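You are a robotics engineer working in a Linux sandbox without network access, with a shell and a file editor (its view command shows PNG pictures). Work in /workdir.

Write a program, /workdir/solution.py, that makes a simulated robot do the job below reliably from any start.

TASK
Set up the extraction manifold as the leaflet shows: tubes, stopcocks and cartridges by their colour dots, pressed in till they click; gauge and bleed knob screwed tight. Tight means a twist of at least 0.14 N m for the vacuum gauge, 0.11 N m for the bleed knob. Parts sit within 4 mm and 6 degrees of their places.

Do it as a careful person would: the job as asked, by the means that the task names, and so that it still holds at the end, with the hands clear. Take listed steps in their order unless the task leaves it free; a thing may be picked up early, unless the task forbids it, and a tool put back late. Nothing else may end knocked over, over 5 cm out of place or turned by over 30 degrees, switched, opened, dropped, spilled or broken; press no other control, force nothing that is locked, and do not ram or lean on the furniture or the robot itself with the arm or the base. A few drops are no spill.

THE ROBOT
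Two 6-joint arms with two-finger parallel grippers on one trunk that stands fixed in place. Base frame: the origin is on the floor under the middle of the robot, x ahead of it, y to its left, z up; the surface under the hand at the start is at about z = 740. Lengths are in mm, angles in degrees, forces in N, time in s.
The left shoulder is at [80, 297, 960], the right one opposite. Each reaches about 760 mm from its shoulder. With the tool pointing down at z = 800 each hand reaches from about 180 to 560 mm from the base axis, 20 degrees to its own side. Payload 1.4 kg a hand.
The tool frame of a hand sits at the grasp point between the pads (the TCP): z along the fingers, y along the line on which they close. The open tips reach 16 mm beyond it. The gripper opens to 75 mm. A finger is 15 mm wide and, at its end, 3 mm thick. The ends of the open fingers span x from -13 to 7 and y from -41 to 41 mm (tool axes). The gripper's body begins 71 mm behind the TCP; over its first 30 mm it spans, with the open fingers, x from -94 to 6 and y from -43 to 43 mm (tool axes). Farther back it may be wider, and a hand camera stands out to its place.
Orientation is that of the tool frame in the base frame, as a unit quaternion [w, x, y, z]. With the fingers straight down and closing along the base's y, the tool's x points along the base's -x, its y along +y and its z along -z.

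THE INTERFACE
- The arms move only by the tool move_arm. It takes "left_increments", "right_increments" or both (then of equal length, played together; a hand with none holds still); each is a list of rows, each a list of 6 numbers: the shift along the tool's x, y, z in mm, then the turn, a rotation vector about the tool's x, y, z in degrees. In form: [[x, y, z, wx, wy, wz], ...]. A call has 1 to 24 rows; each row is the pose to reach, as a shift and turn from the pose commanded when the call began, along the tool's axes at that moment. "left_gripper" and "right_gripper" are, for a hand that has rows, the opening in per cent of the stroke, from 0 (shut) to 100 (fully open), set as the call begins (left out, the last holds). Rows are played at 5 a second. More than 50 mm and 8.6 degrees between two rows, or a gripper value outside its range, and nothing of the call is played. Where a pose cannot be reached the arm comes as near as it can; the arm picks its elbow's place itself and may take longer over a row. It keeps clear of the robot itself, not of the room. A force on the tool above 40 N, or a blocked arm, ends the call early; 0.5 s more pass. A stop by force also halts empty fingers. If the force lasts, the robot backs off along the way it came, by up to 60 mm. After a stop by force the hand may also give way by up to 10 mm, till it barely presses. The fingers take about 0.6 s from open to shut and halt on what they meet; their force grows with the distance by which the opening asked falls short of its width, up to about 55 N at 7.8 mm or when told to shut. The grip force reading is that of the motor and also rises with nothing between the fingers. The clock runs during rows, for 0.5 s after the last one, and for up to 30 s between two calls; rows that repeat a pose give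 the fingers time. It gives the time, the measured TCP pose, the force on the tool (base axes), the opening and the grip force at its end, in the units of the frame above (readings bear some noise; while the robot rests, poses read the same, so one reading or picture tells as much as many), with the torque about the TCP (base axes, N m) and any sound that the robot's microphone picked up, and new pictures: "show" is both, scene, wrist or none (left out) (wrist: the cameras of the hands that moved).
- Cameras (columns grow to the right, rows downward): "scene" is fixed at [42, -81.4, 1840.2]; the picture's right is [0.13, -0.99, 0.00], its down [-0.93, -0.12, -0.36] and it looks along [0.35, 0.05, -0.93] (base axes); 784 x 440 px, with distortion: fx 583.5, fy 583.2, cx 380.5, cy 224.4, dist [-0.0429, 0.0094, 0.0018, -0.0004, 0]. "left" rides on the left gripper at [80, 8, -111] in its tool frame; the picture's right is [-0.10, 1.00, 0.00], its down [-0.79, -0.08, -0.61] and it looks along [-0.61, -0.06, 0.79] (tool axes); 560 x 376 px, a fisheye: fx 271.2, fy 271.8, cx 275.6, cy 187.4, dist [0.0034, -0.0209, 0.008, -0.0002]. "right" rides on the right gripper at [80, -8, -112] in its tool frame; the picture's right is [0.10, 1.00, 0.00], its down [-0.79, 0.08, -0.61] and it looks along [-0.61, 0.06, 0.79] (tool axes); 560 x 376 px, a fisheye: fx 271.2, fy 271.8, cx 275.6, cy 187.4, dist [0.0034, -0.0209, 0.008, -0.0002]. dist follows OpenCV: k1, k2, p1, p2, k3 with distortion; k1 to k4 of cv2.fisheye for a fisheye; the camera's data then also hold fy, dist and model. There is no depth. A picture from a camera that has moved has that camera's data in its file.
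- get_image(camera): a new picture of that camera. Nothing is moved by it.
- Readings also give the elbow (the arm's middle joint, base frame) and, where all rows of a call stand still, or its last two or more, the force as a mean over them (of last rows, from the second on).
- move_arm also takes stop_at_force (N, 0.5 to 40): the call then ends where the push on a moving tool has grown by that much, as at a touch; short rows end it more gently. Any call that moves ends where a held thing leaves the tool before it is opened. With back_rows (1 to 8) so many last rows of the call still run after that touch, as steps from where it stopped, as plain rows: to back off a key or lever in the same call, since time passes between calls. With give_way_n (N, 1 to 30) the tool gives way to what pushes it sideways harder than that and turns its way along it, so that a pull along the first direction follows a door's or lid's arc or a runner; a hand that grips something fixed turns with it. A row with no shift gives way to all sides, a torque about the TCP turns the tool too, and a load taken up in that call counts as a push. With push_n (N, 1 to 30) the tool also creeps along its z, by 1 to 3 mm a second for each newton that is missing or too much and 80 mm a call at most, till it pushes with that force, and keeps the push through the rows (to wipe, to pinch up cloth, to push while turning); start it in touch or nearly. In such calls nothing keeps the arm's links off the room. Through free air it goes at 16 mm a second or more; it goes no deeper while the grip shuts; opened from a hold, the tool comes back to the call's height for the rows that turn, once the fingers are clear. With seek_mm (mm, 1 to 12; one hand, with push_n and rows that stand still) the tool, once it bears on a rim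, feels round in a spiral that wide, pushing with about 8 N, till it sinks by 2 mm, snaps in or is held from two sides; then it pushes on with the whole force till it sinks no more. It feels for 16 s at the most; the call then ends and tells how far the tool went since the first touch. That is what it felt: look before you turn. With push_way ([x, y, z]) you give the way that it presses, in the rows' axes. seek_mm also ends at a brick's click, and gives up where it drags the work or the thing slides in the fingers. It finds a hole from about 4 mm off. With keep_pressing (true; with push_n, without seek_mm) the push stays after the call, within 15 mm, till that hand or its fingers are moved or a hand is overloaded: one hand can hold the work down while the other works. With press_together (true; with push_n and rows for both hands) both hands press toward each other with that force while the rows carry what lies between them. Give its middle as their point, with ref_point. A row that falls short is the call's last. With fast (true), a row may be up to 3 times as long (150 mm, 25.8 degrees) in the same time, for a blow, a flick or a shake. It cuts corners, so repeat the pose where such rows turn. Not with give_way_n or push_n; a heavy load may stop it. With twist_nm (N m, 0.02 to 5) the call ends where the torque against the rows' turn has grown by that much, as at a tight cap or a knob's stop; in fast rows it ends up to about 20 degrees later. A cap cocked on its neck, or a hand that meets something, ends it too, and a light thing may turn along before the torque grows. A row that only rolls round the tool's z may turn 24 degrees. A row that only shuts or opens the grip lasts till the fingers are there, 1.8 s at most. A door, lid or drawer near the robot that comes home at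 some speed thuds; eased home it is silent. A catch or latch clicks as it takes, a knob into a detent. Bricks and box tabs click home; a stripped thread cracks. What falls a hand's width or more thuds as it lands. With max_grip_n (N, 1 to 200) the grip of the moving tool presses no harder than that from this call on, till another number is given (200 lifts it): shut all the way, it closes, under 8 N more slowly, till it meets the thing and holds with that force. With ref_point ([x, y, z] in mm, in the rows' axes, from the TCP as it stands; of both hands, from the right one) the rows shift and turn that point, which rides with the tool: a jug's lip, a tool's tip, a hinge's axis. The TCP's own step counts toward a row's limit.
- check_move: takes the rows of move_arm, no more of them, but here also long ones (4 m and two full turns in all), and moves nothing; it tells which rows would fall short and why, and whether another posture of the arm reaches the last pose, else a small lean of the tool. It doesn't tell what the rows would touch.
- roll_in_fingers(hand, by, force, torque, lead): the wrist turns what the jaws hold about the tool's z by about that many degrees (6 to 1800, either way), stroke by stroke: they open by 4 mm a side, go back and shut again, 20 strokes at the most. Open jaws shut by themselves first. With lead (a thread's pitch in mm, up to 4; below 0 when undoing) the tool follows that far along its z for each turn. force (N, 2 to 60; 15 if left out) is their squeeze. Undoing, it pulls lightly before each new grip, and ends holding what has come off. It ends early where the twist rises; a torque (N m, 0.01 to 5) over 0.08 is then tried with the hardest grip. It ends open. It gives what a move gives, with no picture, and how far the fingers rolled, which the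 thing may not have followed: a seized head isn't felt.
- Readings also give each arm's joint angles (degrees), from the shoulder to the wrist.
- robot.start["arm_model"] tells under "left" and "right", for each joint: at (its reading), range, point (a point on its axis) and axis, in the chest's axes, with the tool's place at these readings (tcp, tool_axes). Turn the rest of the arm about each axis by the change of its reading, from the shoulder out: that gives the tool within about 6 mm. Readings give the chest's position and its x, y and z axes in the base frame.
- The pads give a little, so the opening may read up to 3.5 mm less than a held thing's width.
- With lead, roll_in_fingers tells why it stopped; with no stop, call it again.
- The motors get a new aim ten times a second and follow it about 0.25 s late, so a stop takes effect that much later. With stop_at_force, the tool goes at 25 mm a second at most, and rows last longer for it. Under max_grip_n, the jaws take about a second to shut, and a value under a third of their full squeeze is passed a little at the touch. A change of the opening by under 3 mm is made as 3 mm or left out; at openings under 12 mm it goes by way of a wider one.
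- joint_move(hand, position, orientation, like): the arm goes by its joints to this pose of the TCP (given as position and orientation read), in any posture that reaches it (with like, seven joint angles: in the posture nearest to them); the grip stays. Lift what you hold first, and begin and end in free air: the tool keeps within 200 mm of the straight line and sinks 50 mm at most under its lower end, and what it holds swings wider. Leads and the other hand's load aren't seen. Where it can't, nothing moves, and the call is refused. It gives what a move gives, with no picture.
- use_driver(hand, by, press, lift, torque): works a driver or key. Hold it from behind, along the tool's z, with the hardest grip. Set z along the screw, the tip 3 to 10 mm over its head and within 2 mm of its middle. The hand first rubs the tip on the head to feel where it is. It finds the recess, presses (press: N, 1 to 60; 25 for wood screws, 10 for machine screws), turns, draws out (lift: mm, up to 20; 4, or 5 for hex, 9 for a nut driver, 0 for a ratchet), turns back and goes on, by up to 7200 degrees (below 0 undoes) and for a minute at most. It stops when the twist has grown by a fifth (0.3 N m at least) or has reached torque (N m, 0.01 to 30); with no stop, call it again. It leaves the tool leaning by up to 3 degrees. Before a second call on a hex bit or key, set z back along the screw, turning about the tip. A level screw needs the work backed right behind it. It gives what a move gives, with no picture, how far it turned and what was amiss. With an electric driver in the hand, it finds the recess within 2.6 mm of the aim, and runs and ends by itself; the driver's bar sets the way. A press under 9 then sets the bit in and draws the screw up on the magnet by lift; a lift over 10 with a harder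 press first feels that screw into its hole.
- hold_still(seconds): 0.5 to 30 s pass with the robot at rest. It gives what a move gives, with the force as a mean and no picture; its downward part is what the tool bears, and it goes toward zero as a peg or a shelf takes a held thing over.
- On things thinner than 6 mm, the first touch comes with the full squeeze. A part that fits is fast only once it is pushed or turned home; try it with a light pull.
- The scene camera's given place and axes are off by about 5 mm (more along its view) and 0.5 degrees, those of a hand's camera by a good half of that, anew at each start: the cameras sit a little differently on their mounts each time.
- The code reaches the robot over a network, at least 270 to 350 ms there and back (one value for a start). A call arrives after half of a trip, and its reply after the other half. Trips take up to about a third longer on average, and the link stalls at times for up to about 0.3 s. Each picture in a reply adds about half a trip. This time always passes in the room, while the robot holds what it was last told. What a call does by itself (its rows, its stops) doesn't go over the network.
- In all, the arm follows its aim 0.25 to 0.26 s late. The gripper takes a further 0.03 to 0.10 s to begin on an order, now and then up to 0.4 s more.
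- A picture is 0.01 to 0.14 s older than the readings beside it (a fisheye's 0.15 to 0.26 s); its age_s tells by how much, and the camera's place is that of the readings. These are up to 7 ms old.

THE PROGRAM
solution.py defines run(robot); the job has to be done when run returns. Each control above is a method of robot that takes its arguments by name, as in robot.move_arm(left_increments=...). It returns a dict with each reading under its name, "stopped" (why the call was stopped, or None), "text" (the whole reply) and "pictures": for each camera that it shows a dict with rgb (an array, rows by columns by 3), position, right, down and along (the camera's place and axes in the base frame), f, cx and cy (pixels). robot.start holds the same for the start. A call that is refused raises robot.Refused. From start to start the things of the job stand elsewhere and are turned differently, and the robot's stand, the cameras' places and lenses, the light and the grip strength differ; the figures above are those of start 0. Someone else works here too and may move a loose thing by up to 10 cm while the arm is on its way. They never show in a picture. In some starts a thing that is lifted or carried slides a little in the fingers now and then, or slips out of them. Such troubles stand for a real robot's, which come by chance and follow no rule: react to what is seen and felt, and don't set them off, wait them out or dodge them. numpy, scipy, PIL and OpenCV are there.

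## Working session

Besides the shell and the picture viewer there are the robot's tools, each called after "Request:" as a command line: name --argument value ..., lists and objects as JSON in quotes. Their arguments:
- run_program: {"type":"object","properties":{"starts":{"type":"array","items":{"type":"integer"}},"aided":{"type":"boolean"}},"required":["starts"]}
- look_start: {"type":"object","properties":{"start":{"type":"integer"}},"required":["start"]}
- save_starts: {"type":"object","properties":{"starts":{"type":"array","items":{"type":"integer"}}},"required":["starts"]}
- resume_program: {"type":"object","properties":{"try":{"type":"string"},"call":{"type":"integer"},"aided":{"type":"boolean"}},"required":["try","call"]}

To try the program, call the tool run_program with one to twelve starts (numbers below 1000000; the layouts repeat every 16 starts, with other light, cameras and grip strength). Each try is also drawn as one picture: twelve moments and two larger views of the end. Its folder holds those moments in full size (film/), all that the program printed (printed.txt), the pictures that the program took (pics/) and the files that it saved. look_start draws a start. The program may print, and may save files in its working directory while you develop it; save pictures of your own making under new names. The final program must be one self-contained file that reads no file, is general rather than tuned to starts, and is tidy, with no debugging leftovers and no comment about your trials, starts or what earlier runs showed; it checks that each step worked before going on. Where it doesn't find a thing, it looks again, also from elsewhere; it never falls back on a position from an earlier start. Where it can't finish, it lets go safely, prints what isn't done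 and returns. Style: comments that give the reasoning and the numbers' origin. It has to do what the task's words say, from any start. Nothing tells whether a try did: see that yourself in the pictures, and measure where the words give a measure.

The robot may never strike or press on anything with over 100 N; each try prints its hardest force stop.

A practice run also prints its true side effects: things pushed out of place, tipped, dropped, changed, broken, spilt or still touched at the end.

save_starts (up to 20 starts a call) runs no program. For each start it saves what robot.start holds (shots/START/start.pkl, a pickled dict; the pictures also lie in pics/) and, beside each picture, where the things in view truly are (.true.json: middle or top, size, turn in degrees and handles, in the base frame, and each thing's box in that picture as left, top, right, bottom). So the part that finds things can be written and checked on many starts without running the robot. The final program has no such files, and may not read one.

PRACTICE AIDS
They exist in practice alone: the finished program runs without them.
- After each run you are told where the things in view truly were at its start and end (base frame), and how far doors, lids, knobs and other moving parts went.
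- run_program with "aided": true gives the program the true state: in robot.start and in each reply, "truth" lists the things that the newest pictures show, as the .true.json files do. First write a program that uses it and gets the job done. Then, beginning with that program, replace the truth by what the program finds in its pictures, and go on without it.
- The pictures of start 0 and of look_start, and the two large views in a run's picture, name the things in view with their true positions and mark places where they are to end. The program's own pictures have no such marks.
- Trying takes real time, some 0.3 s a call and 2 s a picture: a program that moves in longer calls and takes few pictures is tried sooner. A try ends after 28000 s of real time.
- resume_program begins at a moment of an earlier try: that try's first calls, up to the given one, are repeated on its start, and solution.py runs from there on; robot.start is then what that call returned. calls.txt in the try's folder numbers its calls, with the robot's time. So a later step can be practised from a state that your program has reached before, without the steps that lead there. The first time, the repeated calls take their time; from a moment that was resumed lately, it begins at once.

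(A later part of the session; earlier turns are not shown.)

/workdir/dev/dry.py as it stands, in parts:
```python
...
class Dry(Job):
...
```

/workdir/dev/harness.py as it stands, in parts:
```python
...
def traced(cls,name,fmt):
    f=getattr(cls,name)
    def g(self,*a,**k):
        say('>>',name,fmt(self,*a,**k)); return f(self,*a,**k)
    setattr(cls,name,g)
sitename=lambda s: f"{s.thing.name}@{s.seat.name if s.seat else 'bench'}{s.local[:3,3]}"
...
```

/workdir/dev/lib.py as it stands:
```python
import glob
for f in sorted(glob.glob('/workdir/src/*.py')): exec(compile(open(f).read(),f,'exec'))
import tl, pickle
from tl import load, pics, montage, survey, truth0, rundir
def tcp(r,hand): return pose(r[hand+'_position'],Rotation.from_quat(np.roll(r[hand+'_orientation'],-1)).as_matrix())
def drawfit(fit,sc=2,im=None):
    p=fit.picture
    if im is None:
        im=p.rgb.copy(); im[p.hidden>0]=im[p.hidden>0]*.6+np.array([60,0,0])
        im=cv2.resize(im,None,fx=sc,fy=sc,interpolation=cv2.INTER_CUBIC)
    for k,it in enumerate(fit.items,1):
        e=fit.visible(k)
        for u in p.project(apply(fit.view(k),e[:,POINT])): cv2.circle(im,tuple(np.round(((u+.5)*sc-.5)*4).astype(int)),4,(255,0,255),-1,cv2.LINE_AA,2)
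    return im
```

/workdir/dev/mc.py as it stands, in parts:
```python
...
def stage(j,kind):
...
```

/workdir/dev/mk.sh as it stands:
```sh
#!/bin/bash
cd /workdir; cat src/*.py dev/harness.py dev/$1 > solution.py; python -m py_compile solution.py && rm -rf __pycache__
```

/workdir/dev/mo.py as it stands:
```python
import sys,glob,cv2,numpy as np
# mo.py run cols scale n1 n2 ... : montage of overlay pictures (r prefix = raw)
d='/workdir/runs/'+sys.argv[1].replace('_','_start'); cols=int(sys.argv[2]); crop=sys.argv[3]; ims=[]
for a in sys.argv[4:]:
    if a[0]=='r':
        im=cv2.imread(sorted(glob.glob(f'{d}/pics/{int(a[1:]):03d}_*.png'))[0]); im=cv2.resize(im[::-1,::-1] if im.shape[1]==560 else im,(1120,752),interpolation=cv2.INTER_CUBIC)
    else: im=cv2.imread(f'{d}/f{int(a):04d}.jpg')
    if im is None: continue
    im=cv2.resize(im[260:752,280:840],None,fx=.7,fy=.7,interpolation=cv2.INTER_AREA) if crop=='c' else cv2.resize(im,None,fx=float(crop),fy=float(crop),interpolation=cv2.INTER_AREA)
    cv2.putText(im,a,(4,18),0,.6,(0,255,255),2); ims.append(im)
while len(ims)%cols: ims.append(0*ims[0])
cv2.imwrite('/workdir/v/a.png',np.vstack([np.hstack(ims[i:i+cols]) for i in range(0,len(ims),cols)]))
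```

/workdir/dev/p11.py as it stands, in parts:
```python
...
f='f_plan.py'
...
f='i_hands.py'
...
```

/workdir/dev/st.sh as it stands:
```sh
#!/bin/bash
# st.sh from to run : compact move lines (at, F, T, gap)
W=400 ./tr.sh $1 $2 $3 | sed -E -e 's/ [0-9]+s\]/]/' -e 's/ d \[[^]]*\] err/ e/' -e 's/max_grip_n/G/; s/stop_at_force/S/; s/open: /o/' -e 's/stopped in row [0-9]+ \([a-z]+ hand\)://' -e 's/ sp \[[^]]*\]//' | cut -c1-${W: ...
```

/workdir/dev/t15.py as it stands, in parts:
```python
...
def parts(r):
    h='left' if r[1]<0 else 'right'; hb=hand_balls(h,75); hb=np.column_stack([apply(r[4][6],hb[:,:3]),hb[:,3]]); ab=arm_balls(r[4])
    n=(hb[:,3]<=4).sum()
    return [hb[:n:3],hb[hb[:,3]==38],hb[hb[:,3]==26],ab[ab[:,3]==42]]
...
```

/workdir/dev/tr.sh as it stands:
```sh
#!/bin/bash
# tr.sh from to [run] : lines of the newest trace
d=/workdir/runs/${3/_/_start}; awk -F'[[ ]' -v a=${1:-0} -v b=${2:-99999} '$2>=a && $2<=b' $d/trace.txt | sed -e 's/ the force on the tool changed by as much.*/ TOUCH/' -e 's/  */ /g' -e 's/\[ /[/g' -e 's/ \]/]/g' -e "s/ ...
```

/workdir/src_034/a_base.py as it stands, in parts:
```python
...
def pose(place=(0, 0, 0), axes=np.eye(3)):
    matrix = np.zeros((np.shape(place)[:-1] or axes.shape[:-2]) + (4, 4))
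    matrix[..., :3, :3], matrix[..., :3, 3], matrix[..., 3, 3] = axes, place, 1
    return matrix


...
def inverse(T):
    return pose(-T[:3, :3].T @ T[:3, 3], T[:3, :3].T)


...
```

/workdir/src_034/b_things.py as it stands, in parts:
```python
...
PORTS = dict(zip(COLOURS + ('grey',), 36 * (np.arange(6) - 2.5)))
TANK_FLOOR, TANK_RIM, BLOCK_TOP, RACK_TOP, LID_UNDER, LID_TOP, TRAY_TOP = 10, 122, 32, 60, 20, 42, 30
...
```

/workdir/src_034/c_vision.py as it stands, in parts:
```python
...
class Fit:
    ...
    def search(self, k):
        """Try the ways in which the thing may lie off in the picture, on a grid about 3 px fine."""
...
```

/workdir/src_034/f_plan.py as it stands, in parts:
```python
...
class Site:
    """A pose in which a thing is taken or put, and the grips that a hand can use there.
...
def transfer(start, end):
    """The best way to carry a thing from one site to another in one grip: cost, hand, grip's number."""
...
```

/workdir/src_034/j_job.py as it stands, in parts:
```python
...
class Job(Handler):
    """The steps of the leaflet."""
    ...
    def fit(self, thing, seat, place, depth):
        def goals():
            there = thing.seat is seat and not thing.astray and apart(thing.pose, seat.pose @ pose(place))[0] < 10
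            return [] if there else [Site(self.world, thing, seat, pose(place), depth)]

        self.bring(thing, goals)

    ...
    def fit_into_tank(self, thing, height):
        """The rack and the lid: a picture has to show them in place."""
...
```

```bash
cd /workdir/dev; cat > x15.py <<'EOF'
MAXT=12; MAXS=3000
def body(job):
    w=job.world; job.fit_into_tank(w.rack,TANK_FLOOR)
    t=[t for t in w.parts['tube'] if t.colour==('purple' if w.tank.pose[1,3]>-150 else 'green')][0]
    for i in range(14): job.fit(t,w.rack,((-54,PORTS[t.colour])[i%2],0,4),56)
traced(Handler,'lift',lambda s,arm,site: sitename(site))
Job.finish=lambda s:None
EOF
./mk.sh x15.py
```

```text
(no output)
```

Request:
run_program --starts '[99,88,56]' --aided true

```text
start 99: the program ran to its end; ended at 1058 s after 497 calls; force stops 0; side effects: none; picture: runs/035_start99/film.png
truly, at the start (base frame, mm): manifold rack middle [409.0, -432.0, 794.0], turned 2.0 degrees; manifold lid middle [599.0, -384.0, 761.0], turned -95.0 degrees; red collection tube middle [586.0, 179.0, 794.0], turned -107.0 degrees; yellow collection tube middle [562.0, 99.0, 794.0], turned -107.0 degrees; green collection tube middle [611.0, 259.0, 794.0], turned -107.0 degrees; blue collection tube middle [574.0, 139.0, 794.0], turned -107.0 degrees; purple collection tube middle [598.0, 219.0, 794.0], turned -107.0 degrees; red stopcock middle [479.0, 168.0, 779.0], turned -107.0 degrees; red extraction cartridge middle [553.0, 233.0, 781.0], turned -107.0 degrees; yellow stopcock middle [516.0, 289.0, 779.0], turned -107.0 degrees; yellow extraction cartridge middle [528.0, 153.0, 781.0], turned -107.0 degrees; green extraction cartridge middle [540.0, 193.0, 781.0], turned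 -107.0 degrees; blue stopcock middle [504.0, 248.0, 779.0], turned -107.0 degrees; blue extraction cartridge middle [516.0, 113.0, 781.0], turned -107.0 degrees; purple stopcock middle [491.0, 208.0, 779.0], turned -107.0 degrees; purple extraction cartridge middle [448.0, 382.0, 749.0], turned 20.0 degrees
truly, at the end (base frame, mm): manifold rack middle [531.0, -109.0, 804.0], turned -89.0 degrees; manifold lid middle [599.0, -384.0, 761.0], turned -95.0 degrees; red collection tube middle [586.0, 179.0, 794.0], turned -107.0 degrees; yellow collection tube middle [562.0, 99.0, 794.0], turned -107.0 degrees; green collection tube middle [611.0, 259.0, 794.0], turned -107.0 degrees; blue collection tube middle [574.0, 139.0, 794.0], turned -107.0 degrees; purple collection tube middle [533.0, -163.0, 804.0], turned -139.0 degrees; red stopcock middle [479.0, 168.0, 779.0], turned -107.0 degrees; red extraction cartridge middle [553.0, 233.0, 781.0], turned -107.0 degrees; yellow stopcock middle [516.0, 289.0, 779.0], turned -107.0 degrees; yellow extraction cartridge middle [528.0, 153.0, 781.0], turned -107.0 degrees; green stopcock middle [467.0, 128.0, 779.0], turned -107.0 degrees; green extraction cartridge middle [540.0, 193.0, 781.0], turned -107.0 degrees; blue stopcock middle [504.0, 248.0, 779.0], turned -107.0 degrees; blue extraction cartridge middle [516.0, 113.0, 781.0], turned -107.0 degrees; purple stopcock middle [491.0, 208.0, 779.0], turned -107.0 degrees
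calls 498 real 1746s cpu 117s troubles 2

start 88: the program ran to its end; ended at 1146 s after 566 calls; force stops 0; side effects: none; picture: runs/035_start88/film.png
truly, at the start (base frame, mm): manifold rack middle [543.0, -366.0, 794.0], turned 174.0 degrees; manifold lid middle [561.0, -587.0, 761.0], turned 163.0 degrees; red collection tube middle [562.0, 151.0, 794.0], turned -90.0 degrees; yellow collection tube middle [562.0, 67.0, 794.0], turned -90.0 degrees; green collection tube middle [563.0, 235.0, 794.0], turned -90.0 degrees; blue collection tube middle [562.0, 109.0, 794.0], turned -90.0 degrees; purple collection tube middle [563.0, 193.0, 794.0], turned -90.0 degrees; red stopcock middle [463.0, 110.0, 779.0], turned -90.0 degrees; red extraction cartridge middle [515.0, 194.0, 781.0], turned -90.0 degrees; yellow stopcock middle [464.0, 236.0, 779.0], turned -90.0 degrees; yellow extraction cartridge middle [514.0, 110.0, 781.0], turned -90.0 degrees; green stopcock middle [462.0, 68.0, 779.0], turned -90.0 degrees; green extraction cartridge middle [514.0, 152.0, 781.0], turned -90.0 degrees; blue stopcock middle [463.0, 194.0, 779.0], turned -90.0 degrees; blue extraction cartridge middle [514.0, 68.0, 781.0], turned -90.0 degrees; purple stopcock middle [463.0, 152.0, 779.0], turned -90.0 degrees
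truly, at the end (base frame, mm): manifold rack middle [539.0, -174.0, 804.0], turned -94.0 degrees; manifold lid middle [561.0, -587.0, 761.0], turned 163.0 degrees; red collection tube middle [562.0, 151.0, 794.0], turned -90.0 degrees; yellow collection tube middle [562.0, 67.0, 794.0], turned -90.0 degrees; green collection tube middle [543.0, -120.0, 804.0], turned -95.0 degrees; blue collection tube middle [562.0, 109.0, 794.0], turned -90.0 degrees; purple collection tube middle [563.0, 193.0, 794.0], turned -90.0 degrees; red stopcock middle [463.0, 110.0, 779.0], turned -90.0 degrees; red extraction cartridge middle [515.0, 194.0, 781.0], turned -90.0 degrees; yellow stopcock middle [464.0, 236.0, 779.0], turned -90.0 degrees; yellow extraction cartridge middle [514.0, 110.0, 781.0], turned -90.0 degrees; green stopcock middle [462.0, 68.0, 779.0], turned -90.0 degrees; green extraction cartridge middle [514.0, 152.0, 781.0], turned -90.0 degrees; blue stopcock middle [463.0, 194.0, 779.0], turned -90.0 degrees; blue extraction cartridge middle [514.0, 68.0, 781.0], turned -90.0 degrees; purple stopcock middle [463.0, 152.0, 779.0], turned -90.0 degrees
cut off by the harness
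calls 567 real 2136s cpu 82s troubles 13

start 56: the program ran to its end; ended at 881 s after 412 calls; force stops 0; side effects: none; picture: runs/035_start56/film.png
truly, at the start (base frame, mm): manifold rack middle [543.0, -366.0, 794.0], turned 174.0 degrees; manifold lid middle [561.0, -587.0, 761.0], turned 163.0 degrees; red collection tube middle [562.0, 151.0, 794.0], turned -90.0 degrees; yellow collection tube middle [562.0, 67.0, 794.0], turned -90.0 degrees; green collection tube middle [563.0, 235.0, 794.0], turned -90.0 degrees; blue collection tube middle [562.0, 109.0, 794.0], turned -90.0 degrees; purple collection tube middle [563.0, 193.0, 794.0], turned -90.0 degrees; red stopcock middle [463.0, 110.0, 779.0], turned -90.0 degrees; red extraction cartridge middle [515.0, 194.0, 781.0], turned -90.0 degrees; yellow stopcock middle [464.0, 236.0, 779.0], turned -90.0 degrees; yellow extraction cartridge middle [514.0, 110.0, 781.0], turned -90.0 degrees; green stopcock middle [462.0, 68.0, 779.0], turned -90.0 degrees; green extraction cartridge middle [514.0, 152.0, 781.0], turned -90.0 degrees; blue stopcock middle [463.0, 194.0, 779.0], turned -90.0 degrees; blue extraction cartridge middle [514.0, 68.0, 781.0], turned -90.0 degrees; purple stopcock middle [463.0, 152.0, 779.0], turned -90.0 degrees
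truly, at the end (base frame, mm): manifold rack middle [541.0, -174.0, 804.0], turned -94.0 degrees; manifold lid middle [561.0, -587.0, 761.0], turned 163.0 degrees; red collection tube middle [562.0, 151.0, 794.0], turned -90.0 degrees; yellow collection tube middle [562.0, 67.0, 794.0], turned -90.0 degrees; green collection tube middle [545.0, -120.0, 804.0], turned -92.0 degrees; blue collection tube middle [562.0, 109.0, 794.0], turned -90.0 degrees; purple collection tube middle [563.0, 193.0, 794.0], turned -90.0 degrees; red stopcock middle [463.0, 110.0, 779.0], turned -90.0 degrees; red extraction cartridge middle [515.0, 194.0, 781.0], turned -90.0 degrees; yellow stopcock middle [464.0, 236.0, 779.0], turned -90.0 degrees; yellow extraction cartridge middle [514.0, 110.0, 781.0], turned -90.0 degrees; green stopcock middle [462.0, 68.0, 779.0], turned -90.0 degrees; green extraction cartridge middle [514.0, 152.0, 781.0], turned -90.0 degrees; blue stopcock middle [463.0, 194.0, 779.0], turned -90.0 degrees; blue extraction cartridge middle [514.0, 68.0, 781.0], turned -90.0 degrees; purple stopcock middle [463.0, 152.0, 779.0], turned -90.0 degrees
cut off by the harness
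calls 413 real 1723s cpu 73s troubles 13
```

```bash
cd /workdir/dev; cat > t106.py <<'EOF'
import sys,re
for run in sys.argv[1:]:
    L=open(f'/workdir/runs/{run.replace("_","_start")}/trace.txt').read().split('\n'); print('==',run); on=False; out=''
    for i,l in enumerate(L):
        l=re.sub(r' +',' ',l).replace('[ ','[')
        if '>> seize' in l: sz=re.sub(r' \d+s\] >> seize \w+ tube','',l)
        if '>> lift' in l and '@rack' in l: on=True; out=sz+':'
        elif on and ('>> ' in l or 'TROUBLE' in l): on=False; print(out, l.split('] ')[1][:10])
        elif on and 'look' in l:
            m=re.search(r'rack:\S+',l); f=re.search(r'F (\[.*?\]) T (\[.*?\])',re.sub(r' +',' ',L[i-1]).replace('[ ','[')); out+=f' | {l.split()[0][1:]} {m.group(0)[5:] if m else "NO"} {f.group(1)}{f.group(2)}'
        elif 'TROUBLE' in l and 'jams' not in l: print(l)
EOF
python t106.py 035_99 035_88 035_56
```

```text
== 035_99
[171@rack[-54. 0. 4.] right lean20 tilt0 h90: | 182 NO [-2.7 -1. -2.9][14 -2 4] | 185 NO [-2.4 -0.9 -2.5][11 -3 -2] | 188 NO [-4.3 -0.7 -4.8][7 1 0] >> release
[192@rack[-54. 0. 4.] right lean20 tilt0 h90: | 200 97/84 [-1.6 -0.6 -0.9][0 -2 2] >> put pur
[214@rack[54. 0. 4.] right lean20 tilt0 h90: | 222 120/80 [0.1 0. -0.9][1 -1 0] >> put pur
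[236@rack[-54. 0. 4.] right lean20 tilt0 h90: | 244 NO [-1.8 -1. -1.9][8 -1 -2] | 247 NO [-1.7 -1. -5.4][-4 -9 -3] | 250 67/74 [-2.5 -1.4 -0.6][-2 -5 2] >> put pur
[266@rack[54. 0. 4.] right lean20 tilt0 h90: | 274 116/77 [-0.9 0.1 -0.7][1 -1 -3] >> put pur
[287@rack[-54. 0. 4.] right lean20 tilt0 h90: | 295 70/74 [-1.7 -1.4 -0.4][0 2 -1] >> put pur
[308@rack[54. 0. 4.] right lean20 tilt0 h90: | 316 118/78 [1.5 0.4 0.4][-4 -2 1] >> put pur
[330@rack[-54. -0. 4.] right lean20 tilt0 h90: | 338 79/77 [2.6 1.1 -0.3][-1 4 0] >> put pur
[351@rack[54. 0. 4.] right lean20 tilt0 h90: | 359 118/79 [-0.8 -0.1 -1. ][0 -1 3] >> put pur
[372@rack[-54. 0. 4.] right lean20 tilt0 h90: | 380 73/75 [-2.1 -1.3 -0.7][3 0 2] >> put pur
[392@rack[54. -0. 4.] right lean20 tilt0 h90: | 400 116/78 [-0.3 0.4 -0.3][1 -1 -1] >> put pur
[413@rack[-54. 0. 4.] right lean20 tilt0 h90: | 421 78/76 [-2.5 -1.4 -1.7][4 -4 1] >> put pur
[435@rack[54. 0. 4.] right lean20 tilt0 h90: | 443 NO [-0.5 -0.3 -2.6][1 1 1] | 446 NO [0. 0.3 -3.4][0 2 1] | 449 NO [1.8 0.4 -2.1][1 6 3] >> release
[453@rack[54. 0. 4.] right lean20 tilt0 h90: | 461 122/81 [0.3 0.3 -1. ][1 1 -1] >> put pur
[475@rack[-54. 0. 4.] right lean20 tilt0 h90: | 483 77/75 [-3. -1.8 -0.5][-1 -3 -4] >> put pur
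== 035_88
[66 241s] TROUBLE the rack was not seen where it had been
[119@rack[-54. 0. 4.] right lean20 tilt0 h93: | 130 NO [-2.6 -1.2 -2.3][6 -2 1] | 133 NO [-3.5 -1.2 -2.8][17 -7 -2] | 136 NO [-3.6 -1.2 -2.3][15 1 3] >> release
[142@rack[-54. 0. 4.] right lean20 tilt0 h93: | 150 NO [-4.2 -1.3 -6.3][8 0 1] | 153 NO [-3.9 -1.6 -4.5][4 3 0] | 156 NO [-3.5 -1.2 -4.3][3 3 1] >> release
[159@rack[-54. 0. 4.] right lean20 tilt0 h93: | 167 NO [-2.6 0. -3.2][2 0 -2] | 170 NO [-3.9 -1.8 -4.7][3 -3 1] | 173 NO [-2.7 -0.2 -2.1][5 1 3] >> release
[177@rack[-54. 0. 4.] right lean20 tilt0 h93: | 185 NO [-1.4 -0.8 -3.3][-1 0 -2] | 188 NO [-4.2 -1.2 -4.8][-2 4 -4] | 191 NO [-3.3 -2. -4. ][1 1 -3] >> release
[195@rack[-54. 0. 4.] right lean20 tilt0 h93: | 203 NO [2. 1.2 -1.5][-4 4 1] | 206 NO [-2.6 -1.5 -3.4][-4 0 -1] | 209 NO [-2. -2.1 -3.4][-5 -2 2] >> release
[213@rack[-54. -0. 4.] right lean20 tilt0 h93: | 221 NO [-1.7 -1.6 -2.8][-9 -3 -2] | 224 63/70 [-2.5 -0.6 -0.2][-2 -4 1] >> put gre
[233@rack[-18. 0. 4.] right lean20 tilt0 h93: | 241 103/98 [-2.4 -0.6 -0.6][2 -2 -1] >> put gre
[252@rack[-54. 0. 4.] right lean20 tilt0 h93: | 260 89/80 [-3. -1.2 -0.6][4 -3 -1] >> put gre
[271@rack[-18. 0. 4.] right lean20 tilt0 h93: | 279 94/90 [-2.4 -0.2 -0.9][-3 1 0] >> put gre
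[290@rack[-54. 0. 4.] right lean20 tilt0 h93: | 298 NO [-1. -1.3 -2.7][-5 -1 1] | 301 NO [-4. -1.9 -4.1][-2 2 -3] | 304 NO [-3.9 -0.8 -2.1][-10 3 -4] >> release
[308@rack[-54. -0. 4.] right lean20 tilt0 h93: | 316 NO [2.5 0.8 -0.7][-3 6 0] | 319 NO [-2.2 -1.5 -3.5][-2 -4 -3] | 322 NO [-1.7 -1. -3.5][-5 -1 -5] >> release
[326@rack[-54. 0. 4.] right lean20 tilt0 h93: | 334 NO [-2.5 -1. -4. ][-5 -3 1] | 337 NO [-3.5 -2.6 -3.8][-9 7 -1] | 340 NO [-2.5 -2.5 -3.1][-9 7 -5] >> release
[344@rack[-54. 0. 4.] right lean20 tilt0 h93: | 352 NO [2.9 0.9 -1.3][-7 0 -1] | 355 NO [-2.6 -2.3 -2.4][-7 4 1] | 358 NO [-3.8 -1.7 -4.1][-8 1 -2] >> release
[362@rack[-54. 0. 4.] right lean20 tilt0 h93: | 370 NO [-2.3 -1.5 -3.1][-7 -1 0] | 373 NO [-3.9 -1.9 -4.2][-11 -2 0] | 376 NO [-0.9 -1.4 -1.6][-8 0 -2] >> release
[380@rack[-54. 0. 4.] right lean20 tilt0 h93: | 388 86/81 [-1.8 0. -0.6][1 0 -2] >> put gre
[397@rack[-18. 0. 4.] right lean20 tilt0 h93: | 405 99/93 [-1.6 0.3 -0.6][-3 -2 1] >> put gre
[416@rack[-54. 0. 4.] right lean20 tilt0 h93: | 424 88/81 [-4.2 -1.2 -1.3][-3 -3 -2] >> put gre
[434@rack[-18. 0. 4.] right lean20 tilt0 h93: | 442 NO [-3.4 -1.4 -2.2][-4 0 1] | 445 NO [-1.3 -0.2 -1.7][-3 4 0] | 448 NO [-2.1 -0.9 -2.8][-3 5 -1] >> release
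[451@rack[-18. -0. 4.] right lean20 tilt0 h93: | 459 99/94 [-2. -1.2 -1.3][2 4 -1] >> put gre
[471@rack[-54. 0. 4.] right lean20 tilt0 h93: | 479 89/80 [0.8 0.4 1. ][-1 0 -2] >> put gre
[490@rack[-18. 0. 4.] right lean20 tilt0 h93: | 498 98/93 [-1.3 -1.1 0.4][-2 -3 -3] >> put gre
[509@rack[-54. 0. 4.] right lean20 tilt0 h93: | 517 85/80 [-1.1 -1.5 -0.9][-1 -3 0] >> put gre
[529@rack[-18. 0. 4.] right lean20 tilt0 h93: | 537 98/93 [2.1 0.7 1.3][-3 0 1] >> put gre
[548@rack[-54. 0. 4.] right lean20 tilt0 h93: | 556 NO [3.5 1.3 0.2][-2 9 3] | 559 NO [-2.5 -0.6 -2. ][-3 -3 -3] | 562 NO [-1.9 -1.7 -3.2][-8 -3 2] >> release
== 035_56
[102@rack[-54. 0. 4.] right lean20 tilt0 h93: | 113 NO [-2.3 0.1 -3.3][3 3 0] | 116 NO [-2.5 -1. -3. ][-4 0 0] | 119 NO [-0.8 -0.1 -3.2][-1 -3 -2] >> release
[123@rack[-54. 0. 4.] right lean20 tilt0 h93: | 131 83/78 [2.9 0.6 1. ][-2 0 -2] >> put gre
[141@rack[-18. 0. 4.] right lean20 tilt0 h93: | 149 90/86 [2.6 0.8 -0.1][-1 1 5] >> put gre
[158@rack[-54. 0. 4.] right lean20 tilt0 h93: | 166 NO [-3.1 -1.7 -4.1][-6 -1 1] | 169 NO [-1.6 -0.8 -3.5][-7 -3 0] | 172 NO [0.9 -1.2 -1.9][-8 0 2] >> release
[176@rack[-54. 0. 4.] right lean20 tilt0 h93: | 184 NO [-2.1 -0.9 -3.9][-2 -4 0] | 187 NO [-2.5 -0.9 -3.7][-2 -3 -1] | 190 NO [-3.7 -1.5 -4.6][0 2 2] >> release
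[194@rack[-54. 0. 4.] right lean20 tilt0 h93: | 202 80/75 [-2.5 -1.5 -0.3][-1 -2 0] >> put gre
[213@rack[-18. 0. 4.] right lean20 tilt0 h93: | 221 94/90 [-2.1 -0.6 -1.1][1 0 -2] >> put gre
[232@rack[-54. -0. 4.] right lean20 tilt0 h93: | 240 NO [-2.6 -1.5 -4.7][-4 -5 1] | 243 NO [-3.2 -2.5 -3.5][-6 -1 -2] | 246 NO [-2.1 -3. -4.5][-10 3 0] >> release
[250@rack[-54. -0. 4.] right lean20 tilt0 h93: | 258 NO [-3.1 -1.3 -2.5][8 -1 0] | 261 NO [-3.3 -1.6 -2.1][8 3 -1] | 264 NO [3.5 0.5 -0.2][0 5 2] >> release
[268@rack[-54. -0. 4.] right lean20 tilt0 h93: | 276 NO [1.1 0.1 -2.5][-3 2 0] | 279 NO [-3.1 -1.3 -4.3][-2 1 1] | 282 NO [-1.6 -1.9 -3. ][-5 2 2] >> release
[286@rack[-54. -0. 4.] right lean20 tilt0 h93: | 294 NO [-4.9 -2.2 -4.7][0 1 2] | 297 NO [-1.8 -0.3 -3.1][-4 4 1] | 300 NO [-3.6 -1.7 -4.3][-5 1 4] >> release
[304@rack[-54. -0. 4.] right lean20 tilt0 h93: | 312 NO [-2.8 -0.6 -2.9][4 0 1] | 315 NO [-1.9 -1.4 -3.4][-2 2 0] | 318 NO [-4. -1.4 -3.3][-3 1 3] >> release
[322@rack[-54. -0. 4.] right lean20 tilt0 h93: | 330 NO [-2.7 -0.3 -4. ][-1 -4 0] | 333 NO [2. 1.6 -0.3][-2 10 -3] | 336 NO [1.7 -0.1 -0.8][-11 3 -1] >> release
[340@rack[-54. -0. 4.] right lean20 tilt0 h93: | 348 NO [-1.8 -1.3 -4.5][-2 -1 -1] | 351 NO [-1.1 -1.9 -4.2][-5 3 0] | 354 NO [-2.2 -1.1 -3.3][-10 3 -2] >> release
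[358@rack[-54. -0. 4.] right lean20 tilt0 h93: | 366 NO [-2.2 -0.3 -3.3][-2 -1 3] | 369 NO [-2.2 -0.6 -3. ][-9 0 -2] | 372 NO [-4.3 -1.7 -4.6][-8 4 1] >> release
[376@rack[-54. -0. 4.] right lean20 tilt0 h93: | 384 NO [-1.8 -0.5 -3.6][-3 -1 0] | 387 NO [-2.1 -0.9 -3.5][-2 1 -4] | 390 NO [-2.5 -1.5 -3. ][-6 0 -2] >> release
[394@rack[-54. -0. 4.] right lean20 tilt0 h93: | 402 NO [-0.9 -0.3 -2. ][1 -1 -2] | 405 NO [1.9 -0.4 -1.6][-8 6 -1] | 408 NO [-4.4 -1.9 -4.3][-6 1 -4] >> release
```

```bash
cd /workdir/dev; python mo.py 035_56 3 0.42 113 116 131 166 258 330;  W=170 ./st.sh 106 131 035_56
```

```text
[106] r 6 e [-0.4 0.3 -0.4] 0.2 at [530.9 -116.1 926.6] F [-1.2 -1.5 0.5] T [-1 2 0] gap 32.6 {o32.0}
[107] look r d [0.6 -0.1 0. 0. 0. 0.] tray:419/76 rack:80/73 tank:91/100 leaflet:38/76
[108] r 3 e [-2.7 0. -0.8] 0.4 at [529.7 -116.4 917.] F [3.2 1.2 0.3] T [-1 0 -2] gap 32.6 
[109] r 8 e [0.7 0.4 1.8] 0.2 at [533.2 -116.4 875.5] F [-0.1 0.1 0.8] T [2 3 -2] gap 32.6 
[110] r 5 e [0.5 0. 0.9] 0.2 at [532.9 -116.6 856.6] F [0. -0.6 1.2] T [0 -2 -2] gap 32.6 {S: 6}
[111] r 1 e [0.1 0.2 0.1] 0.2 at [532.6 -116.8 855.8] F [0.6 0.6 1.1] T [3 -6 0] gap 13.9 {G: 200, o0.0}
[111] >> lift green tube@rack[-54. 0. 4.]
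[112] r 9 e [-1.5 -2. -3.5] 0.6 at [530.9 -118.3 923.4] F [-2.3 0.1 -3.3] T [3 3 0] gap 14.3 
[113] look r d [0.3 0.5 0.4 0. 0. -0.] tray:424/77 tank:86/93 leaflet:37/74 HELD [0.6 -0. 0.2 0.3 -0.2 -0.] 19 0.73
[114] r 15 e [0.7 0.6 2.7] 0.3 at [533.3 -116.2 858.4] F [-1.1 0.5 0.3] T [1 6 3] gap 14.3 {S: 6}
[115] r 9 e [-2.4 0. -2.1] 0.5 at [530.3 -117.2 924.7] F [-2.5 -1. -3.] T [-4 0 0] gap 14.3 
[116] look r d [0. -0.3 0.1 -0. 0. 0.] tray:420/76 tank:86/93 leaflet:35/67 HELD [0.7 0. 0.3 0.2 -0.3 0.] 19 0.73
[117] r 16 e [1.8 1.1 2.3] 0.1 at [534.2 -115.2 858.] F [1. 0.4 -0.1] T [-1 7 4] gap 14.3 {S: 6}
[118] r 9 e [-2.1 -0.3 -2.7] 0.2 at [530.5 -117.1 924.1] F [-0.8 -0.1 -3.2] T [-1 -3 -2] gap 14.3 
[119] look r d [-0. -0.2 0.2 0. 0. 0.] tray:423/77 tank:86/93 leaflet:37/73 HELD [0.6 0.1 0.2 0.1 -0.1 -0.] 20 0.77
[120] r 16 e [0.6 -0.3 4.2] 0.2 at [533.2 -117. 860.] F [0.3 0.2 -0.3] T [-1 6 1] gap 14.3 {S: 6}
[120] offset [1.6 -0.6 3.7]
[120] >> release off [1.6 -0.6 3.7] tilt 0.4
[121] r 1 e [0.7 0.1 2.9] 0.2 at [533.8 -116.7 862.9] F [2.3 0.5 0.3] T [1 5 0] gap 14.3 
[122] r 1 e [2.3 0.1 2.4] 0.4 at [535.4 -116.7 862.3] F [0.9 -0.5 0.6] T [-6 1 1] gap 32.3 {o32.0}
[123] r 9 e [2.2 1.3 1.1] 0.8 at [537.7 -115.9 934.4] F [-0.8 -0.3 -0.3] T [3 -2 1] gap 32.3 
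[123] TROUBLE the green tube jams in the rack
[123] >> seize green tube@rack[-54. 0. 4.] right lean20 tilt0 h93
[124] r 3 e [0.2 0.4 -0.8] 0.3 at [532.6 -116. 925.8] F [-0.9 -0.1 -0.3] T [-1 -3 -2] gap 32.3 {o32.0}
[125] look r d [-0.3 0.2 -0.2 -0. 0. -0.] tray:420/76 rack:78/74 tank:87/97 leaflet:40/80
[126] r 3 e [-0.6 0.3 0.6] 0.3 at [532.6 -117.2 918.3] F [2.6 0.1 0.8] T [0 2 -1] gap 32.3 
[127] r 8 e [-0.3 -0.4 1.2] 0.3 at [532.9 -117.8 874.8] F [2.1 -0.6 0.9] T [0 3 -1] gap 32.3 
[128] r 5 e [1.1 0.1 1.9] 0.4 at [534.2 -117.2 857.5] F [-0.1 -0.8 1.1] T [-3 0 -1] gap 32.3 {S: 6}
[129] r 1 e [1.4 0.3 0.8] 0.4 at [534.6 -117.1 856.4] F [-1.2 -0.8 0.4] T [1 2 -2] gap 14.3 {G: 200, o0.0}
[129] >> lift green tube@rack[-54. 0. 4.]
[130] r 9 e [-0.7 0.5 -1.1] 0.2 at [533.9 -116.7 926.3] F [2.9 0.6 1.] T [-2 0 -2] gap 14.3 
[131] look r d [-0.2 0.2 0. -0. -0. -0.] tray:417/76 rack:83/78 tank:84/94 leaflet:40/77 HELD [-0.4 0.1 -0.2 0. -0.5 -0.] 20 0.74
[131] >> put green tube@rack[-18. 0. 4.]
```

View /workdir/v/a.png

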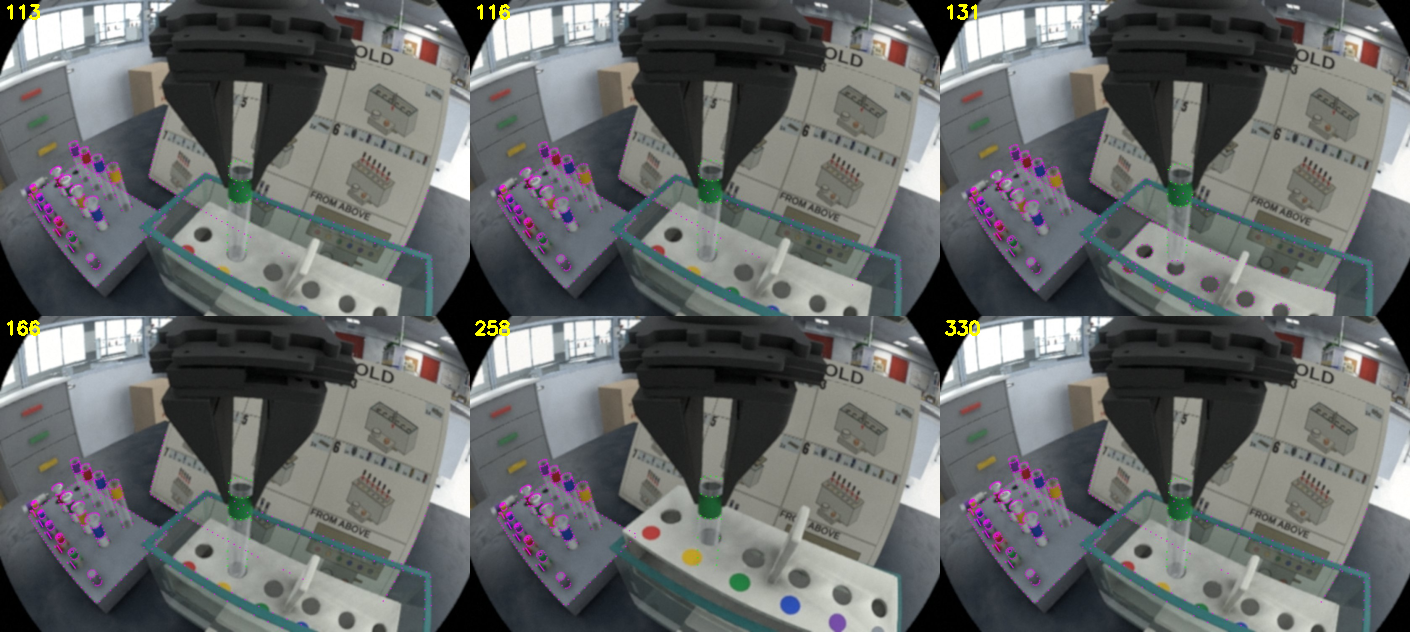

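```bash
cd /workdir/dev; cat dry.py; cat mc.py; cat lay.py | head -40
```

```text
# offline dry run of the planner with a fake robot
from t10 import full
from lib import *
import sys,time,copy,traceback
np.set_printoptions(precision=0,suppress=True)
def world_of(s):
    o=full(s); w=World()
    for a,b in zip(w.things,o.things):
        a.paint(b.colour); a.pose=b.pose.copy()
        if b.seat is not None: a.seat=w.tray; a.depth=770-a.pose[2,3]
    if s==15: w.stand.pose=pose((0,-60,0))@w.stand.pose
    w.stocked=True; w.mark_borders(); return w
class FA(Arm):
    def __init__(s,hand,belief):
        s.hand,s.belief=hand,belief; s.load=s.hold=s.grasp=None; s.refuge=0; s.heard=''; s.gap=75; s.joints=PARKED.astype(float); s.read=s.aim=links(hand,s.joints)[6]; s.torque=np.zeros(3); s.n=0; s.rows=0; s.lag=0.
        s.mount=pose((80,0,-111))
    def play(s,rows,opening=None,**o):
        s.aim=s.aim@from_row(np.array(rows[-1],float)); s.sense(s.aim); s.n+=1; s.rows+=len(rows)
        if leeway(s.joints).min()<-1: OUT.append(f'LIMIT{leeway(s.joints).min():.0f}')
        if opening is not None: s.gap=opening or WIDTH[0]
        s.heard+='snap'; return True
    def view(s): return None
    def press(s,f): s.heard+='snap'
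WIDTH=[0]; OUT=[]
class Dry(Job):
    def __init__(s,n):
        s.world=world_of(n); s.belief=Belief(s.world); s.arms={h:FA(h,s.belief) for h in HANDS}; s.reasons={}
    def survey(s): pass
    def match(s,*a): return None,s.world.things
    def confirm(s,*a): pass
    def start_thread(s,arm,site): Job.start_thread(s,arm,site); arm.line(raised(arm.place(),-9)); return True
    def click_home(s,arm,site): arm.line(raised(arm.place(),-3)); arm.load.done=True; return True
    def seize(s,arm,site,n):
        t=site.table; WIDTH[0]=t.width[n]; s.c=site.best(arm.hand,t.key[n])[0]
        OUT.append(f"{site.thing.kind[:3]}:{arm.hand[0]}{t.lean[n]:.0f}"+(f"t{t.tilt[n]:.0f}" if t.tilt[n] else '')+(f"h{t.height[n]:.0f}" if site.thing.kind in('cartridge','gauge','knob') else ''))
        Job.seize(s,arm,site,n)
    def put(s,arm,site):
        c=site.spin_for(arm.hand,arm.hold,arm.span)[0]+s.c
        OUT[-1]+=(f"({c:.0f})" if c>14 else '')+('' if site.seat in(s.world.tank,s.world.lid) or (site.seat is s.world.rack and abs(site.local[0,3]-PORTS[site.thing.colour])<1) else '>'+(site.seat.kind if site.seat else f'bench{site.at[:2,3]}^{site.at[2,2]:.0f}'))
        Job.put(s,arm,site)
    def lower(s,arm,T,step): arm.line(raised(T,4) if arm.load else T,step)
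    def screw(s,t):
        w=s.world; hole=pose((*VALVE_HOLES[t.kind],BLOCK_TOP-THREADS[t.kind][1]))
        h,f,a=best_stroke(Site(w,t,w.tank,hole)); OUT.append(f'screw:{h[0]}{a}@{np.degrees(np.arcsin(-f[2,0])):.0f}'); t.done=True; t.pose=w.tank.pose@hole
    def fetch(s,site): WIDTH[0]=30; OUT.append('fetch'); Job.fetch(s,site); t=site.thing; t.pose=spun(2,heading(t.pose[:,2]),t.pose[:3,3]*(1,1,0)+BENCH*EZ)@RESTS[t.kind][np.random.randint(len(RESTS[t.kind]))]
    def relocate(s,t,sites=()): t.astray=False
    def attempt(s,step,things):
        r=Job.attempt(s,step,things); OUT.append('|'); return r
_bd=best_drag
def best_drag(w,site):
    r=_bd(w,site); OUT.append('drag:'+(f"{r[0][0]}{'hook' if r[2] else 'pinch'}x{r[1][0,3]:.0f}L{np.degrees(np.arcsin(-r[1][2,0])):.0f}t{np.degrees(np.arcsin(r[1][2,1])):.0f}{r[3][:2]}" if r else 'NONE')); return r
import lib; lib.best_drag=best_drag
_fw=find_way
WAYS=[]
def find_way(hand,start,end,gap,solids,opening=None,load=None,harm=None):
    t=time.time(); w=_fw(hand,start,end,gap,solids,opening,load,harm)
    if harm:
        P=np.array([links(hand,a+(b-a)*s)[6] for a,b in zip(w,w[1:]) for s in np.linspace(0,1,15)]); z=np.array([apply(T,load[:,:3])[:,2].min()-BENCH for T in P]); WAYS.append((P,z))
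        if VERB: OUT.append(f'<{len(w)-1}l z{z.max():.0f} {time.time()-t:.0f}s>')
    return w
VERB=1; lib.find_way=find_way
_ti=Trouble.__init__
def ti(s,m): OUT.append(f'!{m}!'); Exception.__init__(s,m)
Trouble.__init__=ti
if __name__=='__main__':
  for n in map(int,sys.argv[1:]):
    OUT.clear(); t0=time.time(); j=Dry(n)
    try: j.assemble(); j.finish()
    except Exception: traceback.print_exc()
    print(n,' '.join(OUT)[:1500],f"[{time.time()-t0:.0f}s {sum(a.n for a in j.arms.values())} calls {sum(a.rows for a in j.arms.values())} rows]",flush=True)
# mc.py kind reps [layouts]: dry planner on displaced things
from dry import *
import dry
dry.VERB=0
def stage(j,kind):
    w=j.world; T=w.tank.pose; order=['gauge','knob','rack','tube','cartridge','lid']; k=order.index({'tray':'tube'}.get(kind,kind))
    for t in (w.gauge,w.knob)[:k]: t.pose=T@pose((*VALVE_HOLES[t.kind],BLOCK_TOP-8)); t.seat=w.tank; t.done=True
    if k>2: w.rack.pose=raised(T,TANK_FLOOR); w.rack.done=True
    if k>3:
        for t in w.parts['tube']: t.pose=w.rack.pose@pose((PORTS[t.colour],0,4)); t.seat=w.rack; t.done=True
    if k>4:
        for t in w.parts['cartridge']:
            if t.seat is None: s=free_holes(w,t)[0]; t.pose=s.at; t.seat=s.seat
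def case(n,kind,rep):
    rng=np.random.default_rng(100*n+rep); j=Dry(n); w=j.world; stage(j,kind)
    t=[t for t in w.parts[kind] if t.seat is None][0] if kind=='cartridge' else getattr(w,kind)
    others=Solids([s for o in w.placed([t]+w.riders(t)) for s in o.solids()]); mid=apply(t.pose,(0,0,41 if kind=='cartridge' else 0))*(1,1,0)+BENCH*EZ
    for _ in range(300):
        p=mid+turn(2,rng.uniform(0,360))@EX*rng.uniform(40,100)
        T=spun(2,rng.uniform(0,360),p)@RESTS[kind][1] if kind in VALVE_HOLES else spun(2,rng.uniform(-10,10),p)@pose(-mid)@t.pose
        if others.distance(skin(t.solids(T))[:,:3],10).min()>(2 if kind in RESTS else 8) and skin(t.solids(T))[:,0].min()>178: break
    w.put(t,T); return j,t,p
if __name__=='__main__':
  kind=sys.argv[1]; bad=tot=0
  for n in list(map(int,sys.argv[3:])) or range(16):
    for rep in range(int(sys.argv[2])):
        j,t,p=case(n,kind,rep); w=j.world; OUT.clear(); t0=time.time(); h=heading(t.pose[:,2 if kind in RESTS else 0])
        try:
            if kind in VALVE_HOLES: j.fit_valve(t)
            elif kind=='cartridge': j.bring(t,lambda: [] if t.seat else free_holes(w,t))
            elif kind=='tray':
                j.assemble(); assert not j.reasons
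            else: j.fit_into_tank(t,TANK_FLOOR if kind=='rack' else LID_HEIGHT)
            ok=True
        except (Trouble,AssertionError): ok=False
        tot+=1; bad+=not ok
        print('ok ' if ok else 'BAD',kind,n,rep,p[:2],f'h{h:.0f}','r%.0f'%min(np.hypot(*(p-shoulder(h))[:2]) for h in HANDS),' '.join(OUT)[-200:],f'{time.time()-t0:.0f}s',flush=True)
  print('SUM',kind,bad,tot)
from t10 import full
from lib import *
def draw(w,label='',S=.42,extra=()):
    im=np.full((int(800*S),int(1400*S),3),255,np.uint8); P=lambda p:(int((700-p[1])*S),int((850-p[0])*S))
    col=dict(tank=(160,160,0),rack=(120,120,120),lid=(0,170,220),tray=(200,120,80),stand=(90,90,90),leaflet=(0,0,0),gauge=(0,0,255),knob=(0,130,255),cartridge=(200,0,150))
    cv2.rectangle(im,P((179,428)),P((50,-428)),(210,210,210),-1)
    for h in HANDS:
        for r in (480,620): cv2.circle(im,P(shoulder(h)),int(r*S),(220,220,220),1)
    for t in w.placed():
        for T,half,r in t.solids():
            c=apply(T,np.array(list(itertools.product((-1,1),repeat=3)))*half); cv2.polylines(im,[cv2.convexHull(np.array([P(p) for p in c]))],True,col.get(t.kind,(0,160,0)),1)
        if t.kind in('rack','lid'): cv2.circle(im,P(apply(t.pose,(-90,-28,0))),3,(0,0,255),-1)
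    cv2.putText(im,str(label),(5,20),0,.7,(0,0,0),2); im[:,-1]=0; im[-1]=0
    return im
if __name__=='__main__':
    ims=[draw(full(s),s) for s in range(16)]
    cv2.imwrite('/workdir/v/a.png',np.vstack([np.hstack(ims[i:i+3]+[ims[0]*0]*(3-len(ims[i:i+3]))) for i in range(0,16,3)]))
```

```bash
cd /workdir/dev; cat > t107.py <<'EOF'
# direct tube transfer costs with early release
from mc import *
for n in map(int,sys.argv[1:]):
    j=Dry(n); w=j.world; stage(j,'tube'); out=[]
    for t in sorted(w.parts['tube'],key=lambda t:-PORTS[t.colour]):
        start=Site(w,t,t.seat,inverse(t.seat.pose)@t.pose,t.depth); r=[]
        for d in (0,15,30,40):
            c,h,k=transfer(start,Site(w,t,w.rack,pose((PORTS[t.colour],0,4+d)),56-d)); r.append(f"{c:.0f}{h[0]}{start.table.lean[k]:.0f}" if c<1e9 else '-')
            if c<12: break
        out.append(t.colour[:3]+' '+'/'.join(r)); t.pose=w.rack.pose@pose((PORTS[t.colour],0,4)); t.seat=w.rack; t.done=True
    print(n,'; '.join(out),flush=True)
EOF
export OMP_NUM_THREADS=1; python t107.py 0 1 2 3 4 5 6 7 > o1.txt & python t107.py 8 9 10 11 12 13 14 15 > o2.txt; wait; cat o1.txt o2.txt
```

```text
0 pur 7l40; blu 10r35; gre 9l40; yel 5l25; red 8l15
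1 pur 5l30; blu 10r25; gre 9l35; yel 5r20; red 6l15
2 pur 8l40; blu 11r55; gre 10l45; yel 5l30; red 11l40
3 pur -/7l50; blu 14r50/12l45/6l45; gre 11l55; yel 7l35; red 11l45
4 pur 5l30; blu 18r65/9l35; gre 10l35; yel 4l20; red 9l20
5 pur 5l30; blu 14r60/7l30; gre 9l35; yel 5l20; red 7l15
6 pur 9r50; blu 10r40; gre 10l55; yel 6r35; red 9r45
7 pur 7l35; blu 10r25; gre 9l35; yel 5r20; red 7l15
8 pur 15r60/9r60; blu 11r45; gre -/10l60; yel 7r40; red 12r50/8r55
9 pur 7r40; blu 11r40; gre 10l50; yel 4r20; red 8r35
10 pur 8l40; blu -/10l45; gre 11l55; yel 5l30; red 9l30
11 pur 10l45; blu 20r65/10l45; gre 10l50; yel 5l30; red 11l40
12 pur 10l45; blu 11r50; gre 9l40; yel 5l30; red 11l25
13 pur 4l20; blu 8l10; gre 10l25; yel 4l20; red 7l10
14 pur 10l45; blu 13r55/9l45; gre 9l45; yel 5l30; red 11l25
15 pur 4r25; blu 10r5; gre 9l35; yel 5r20; red 8r20
```

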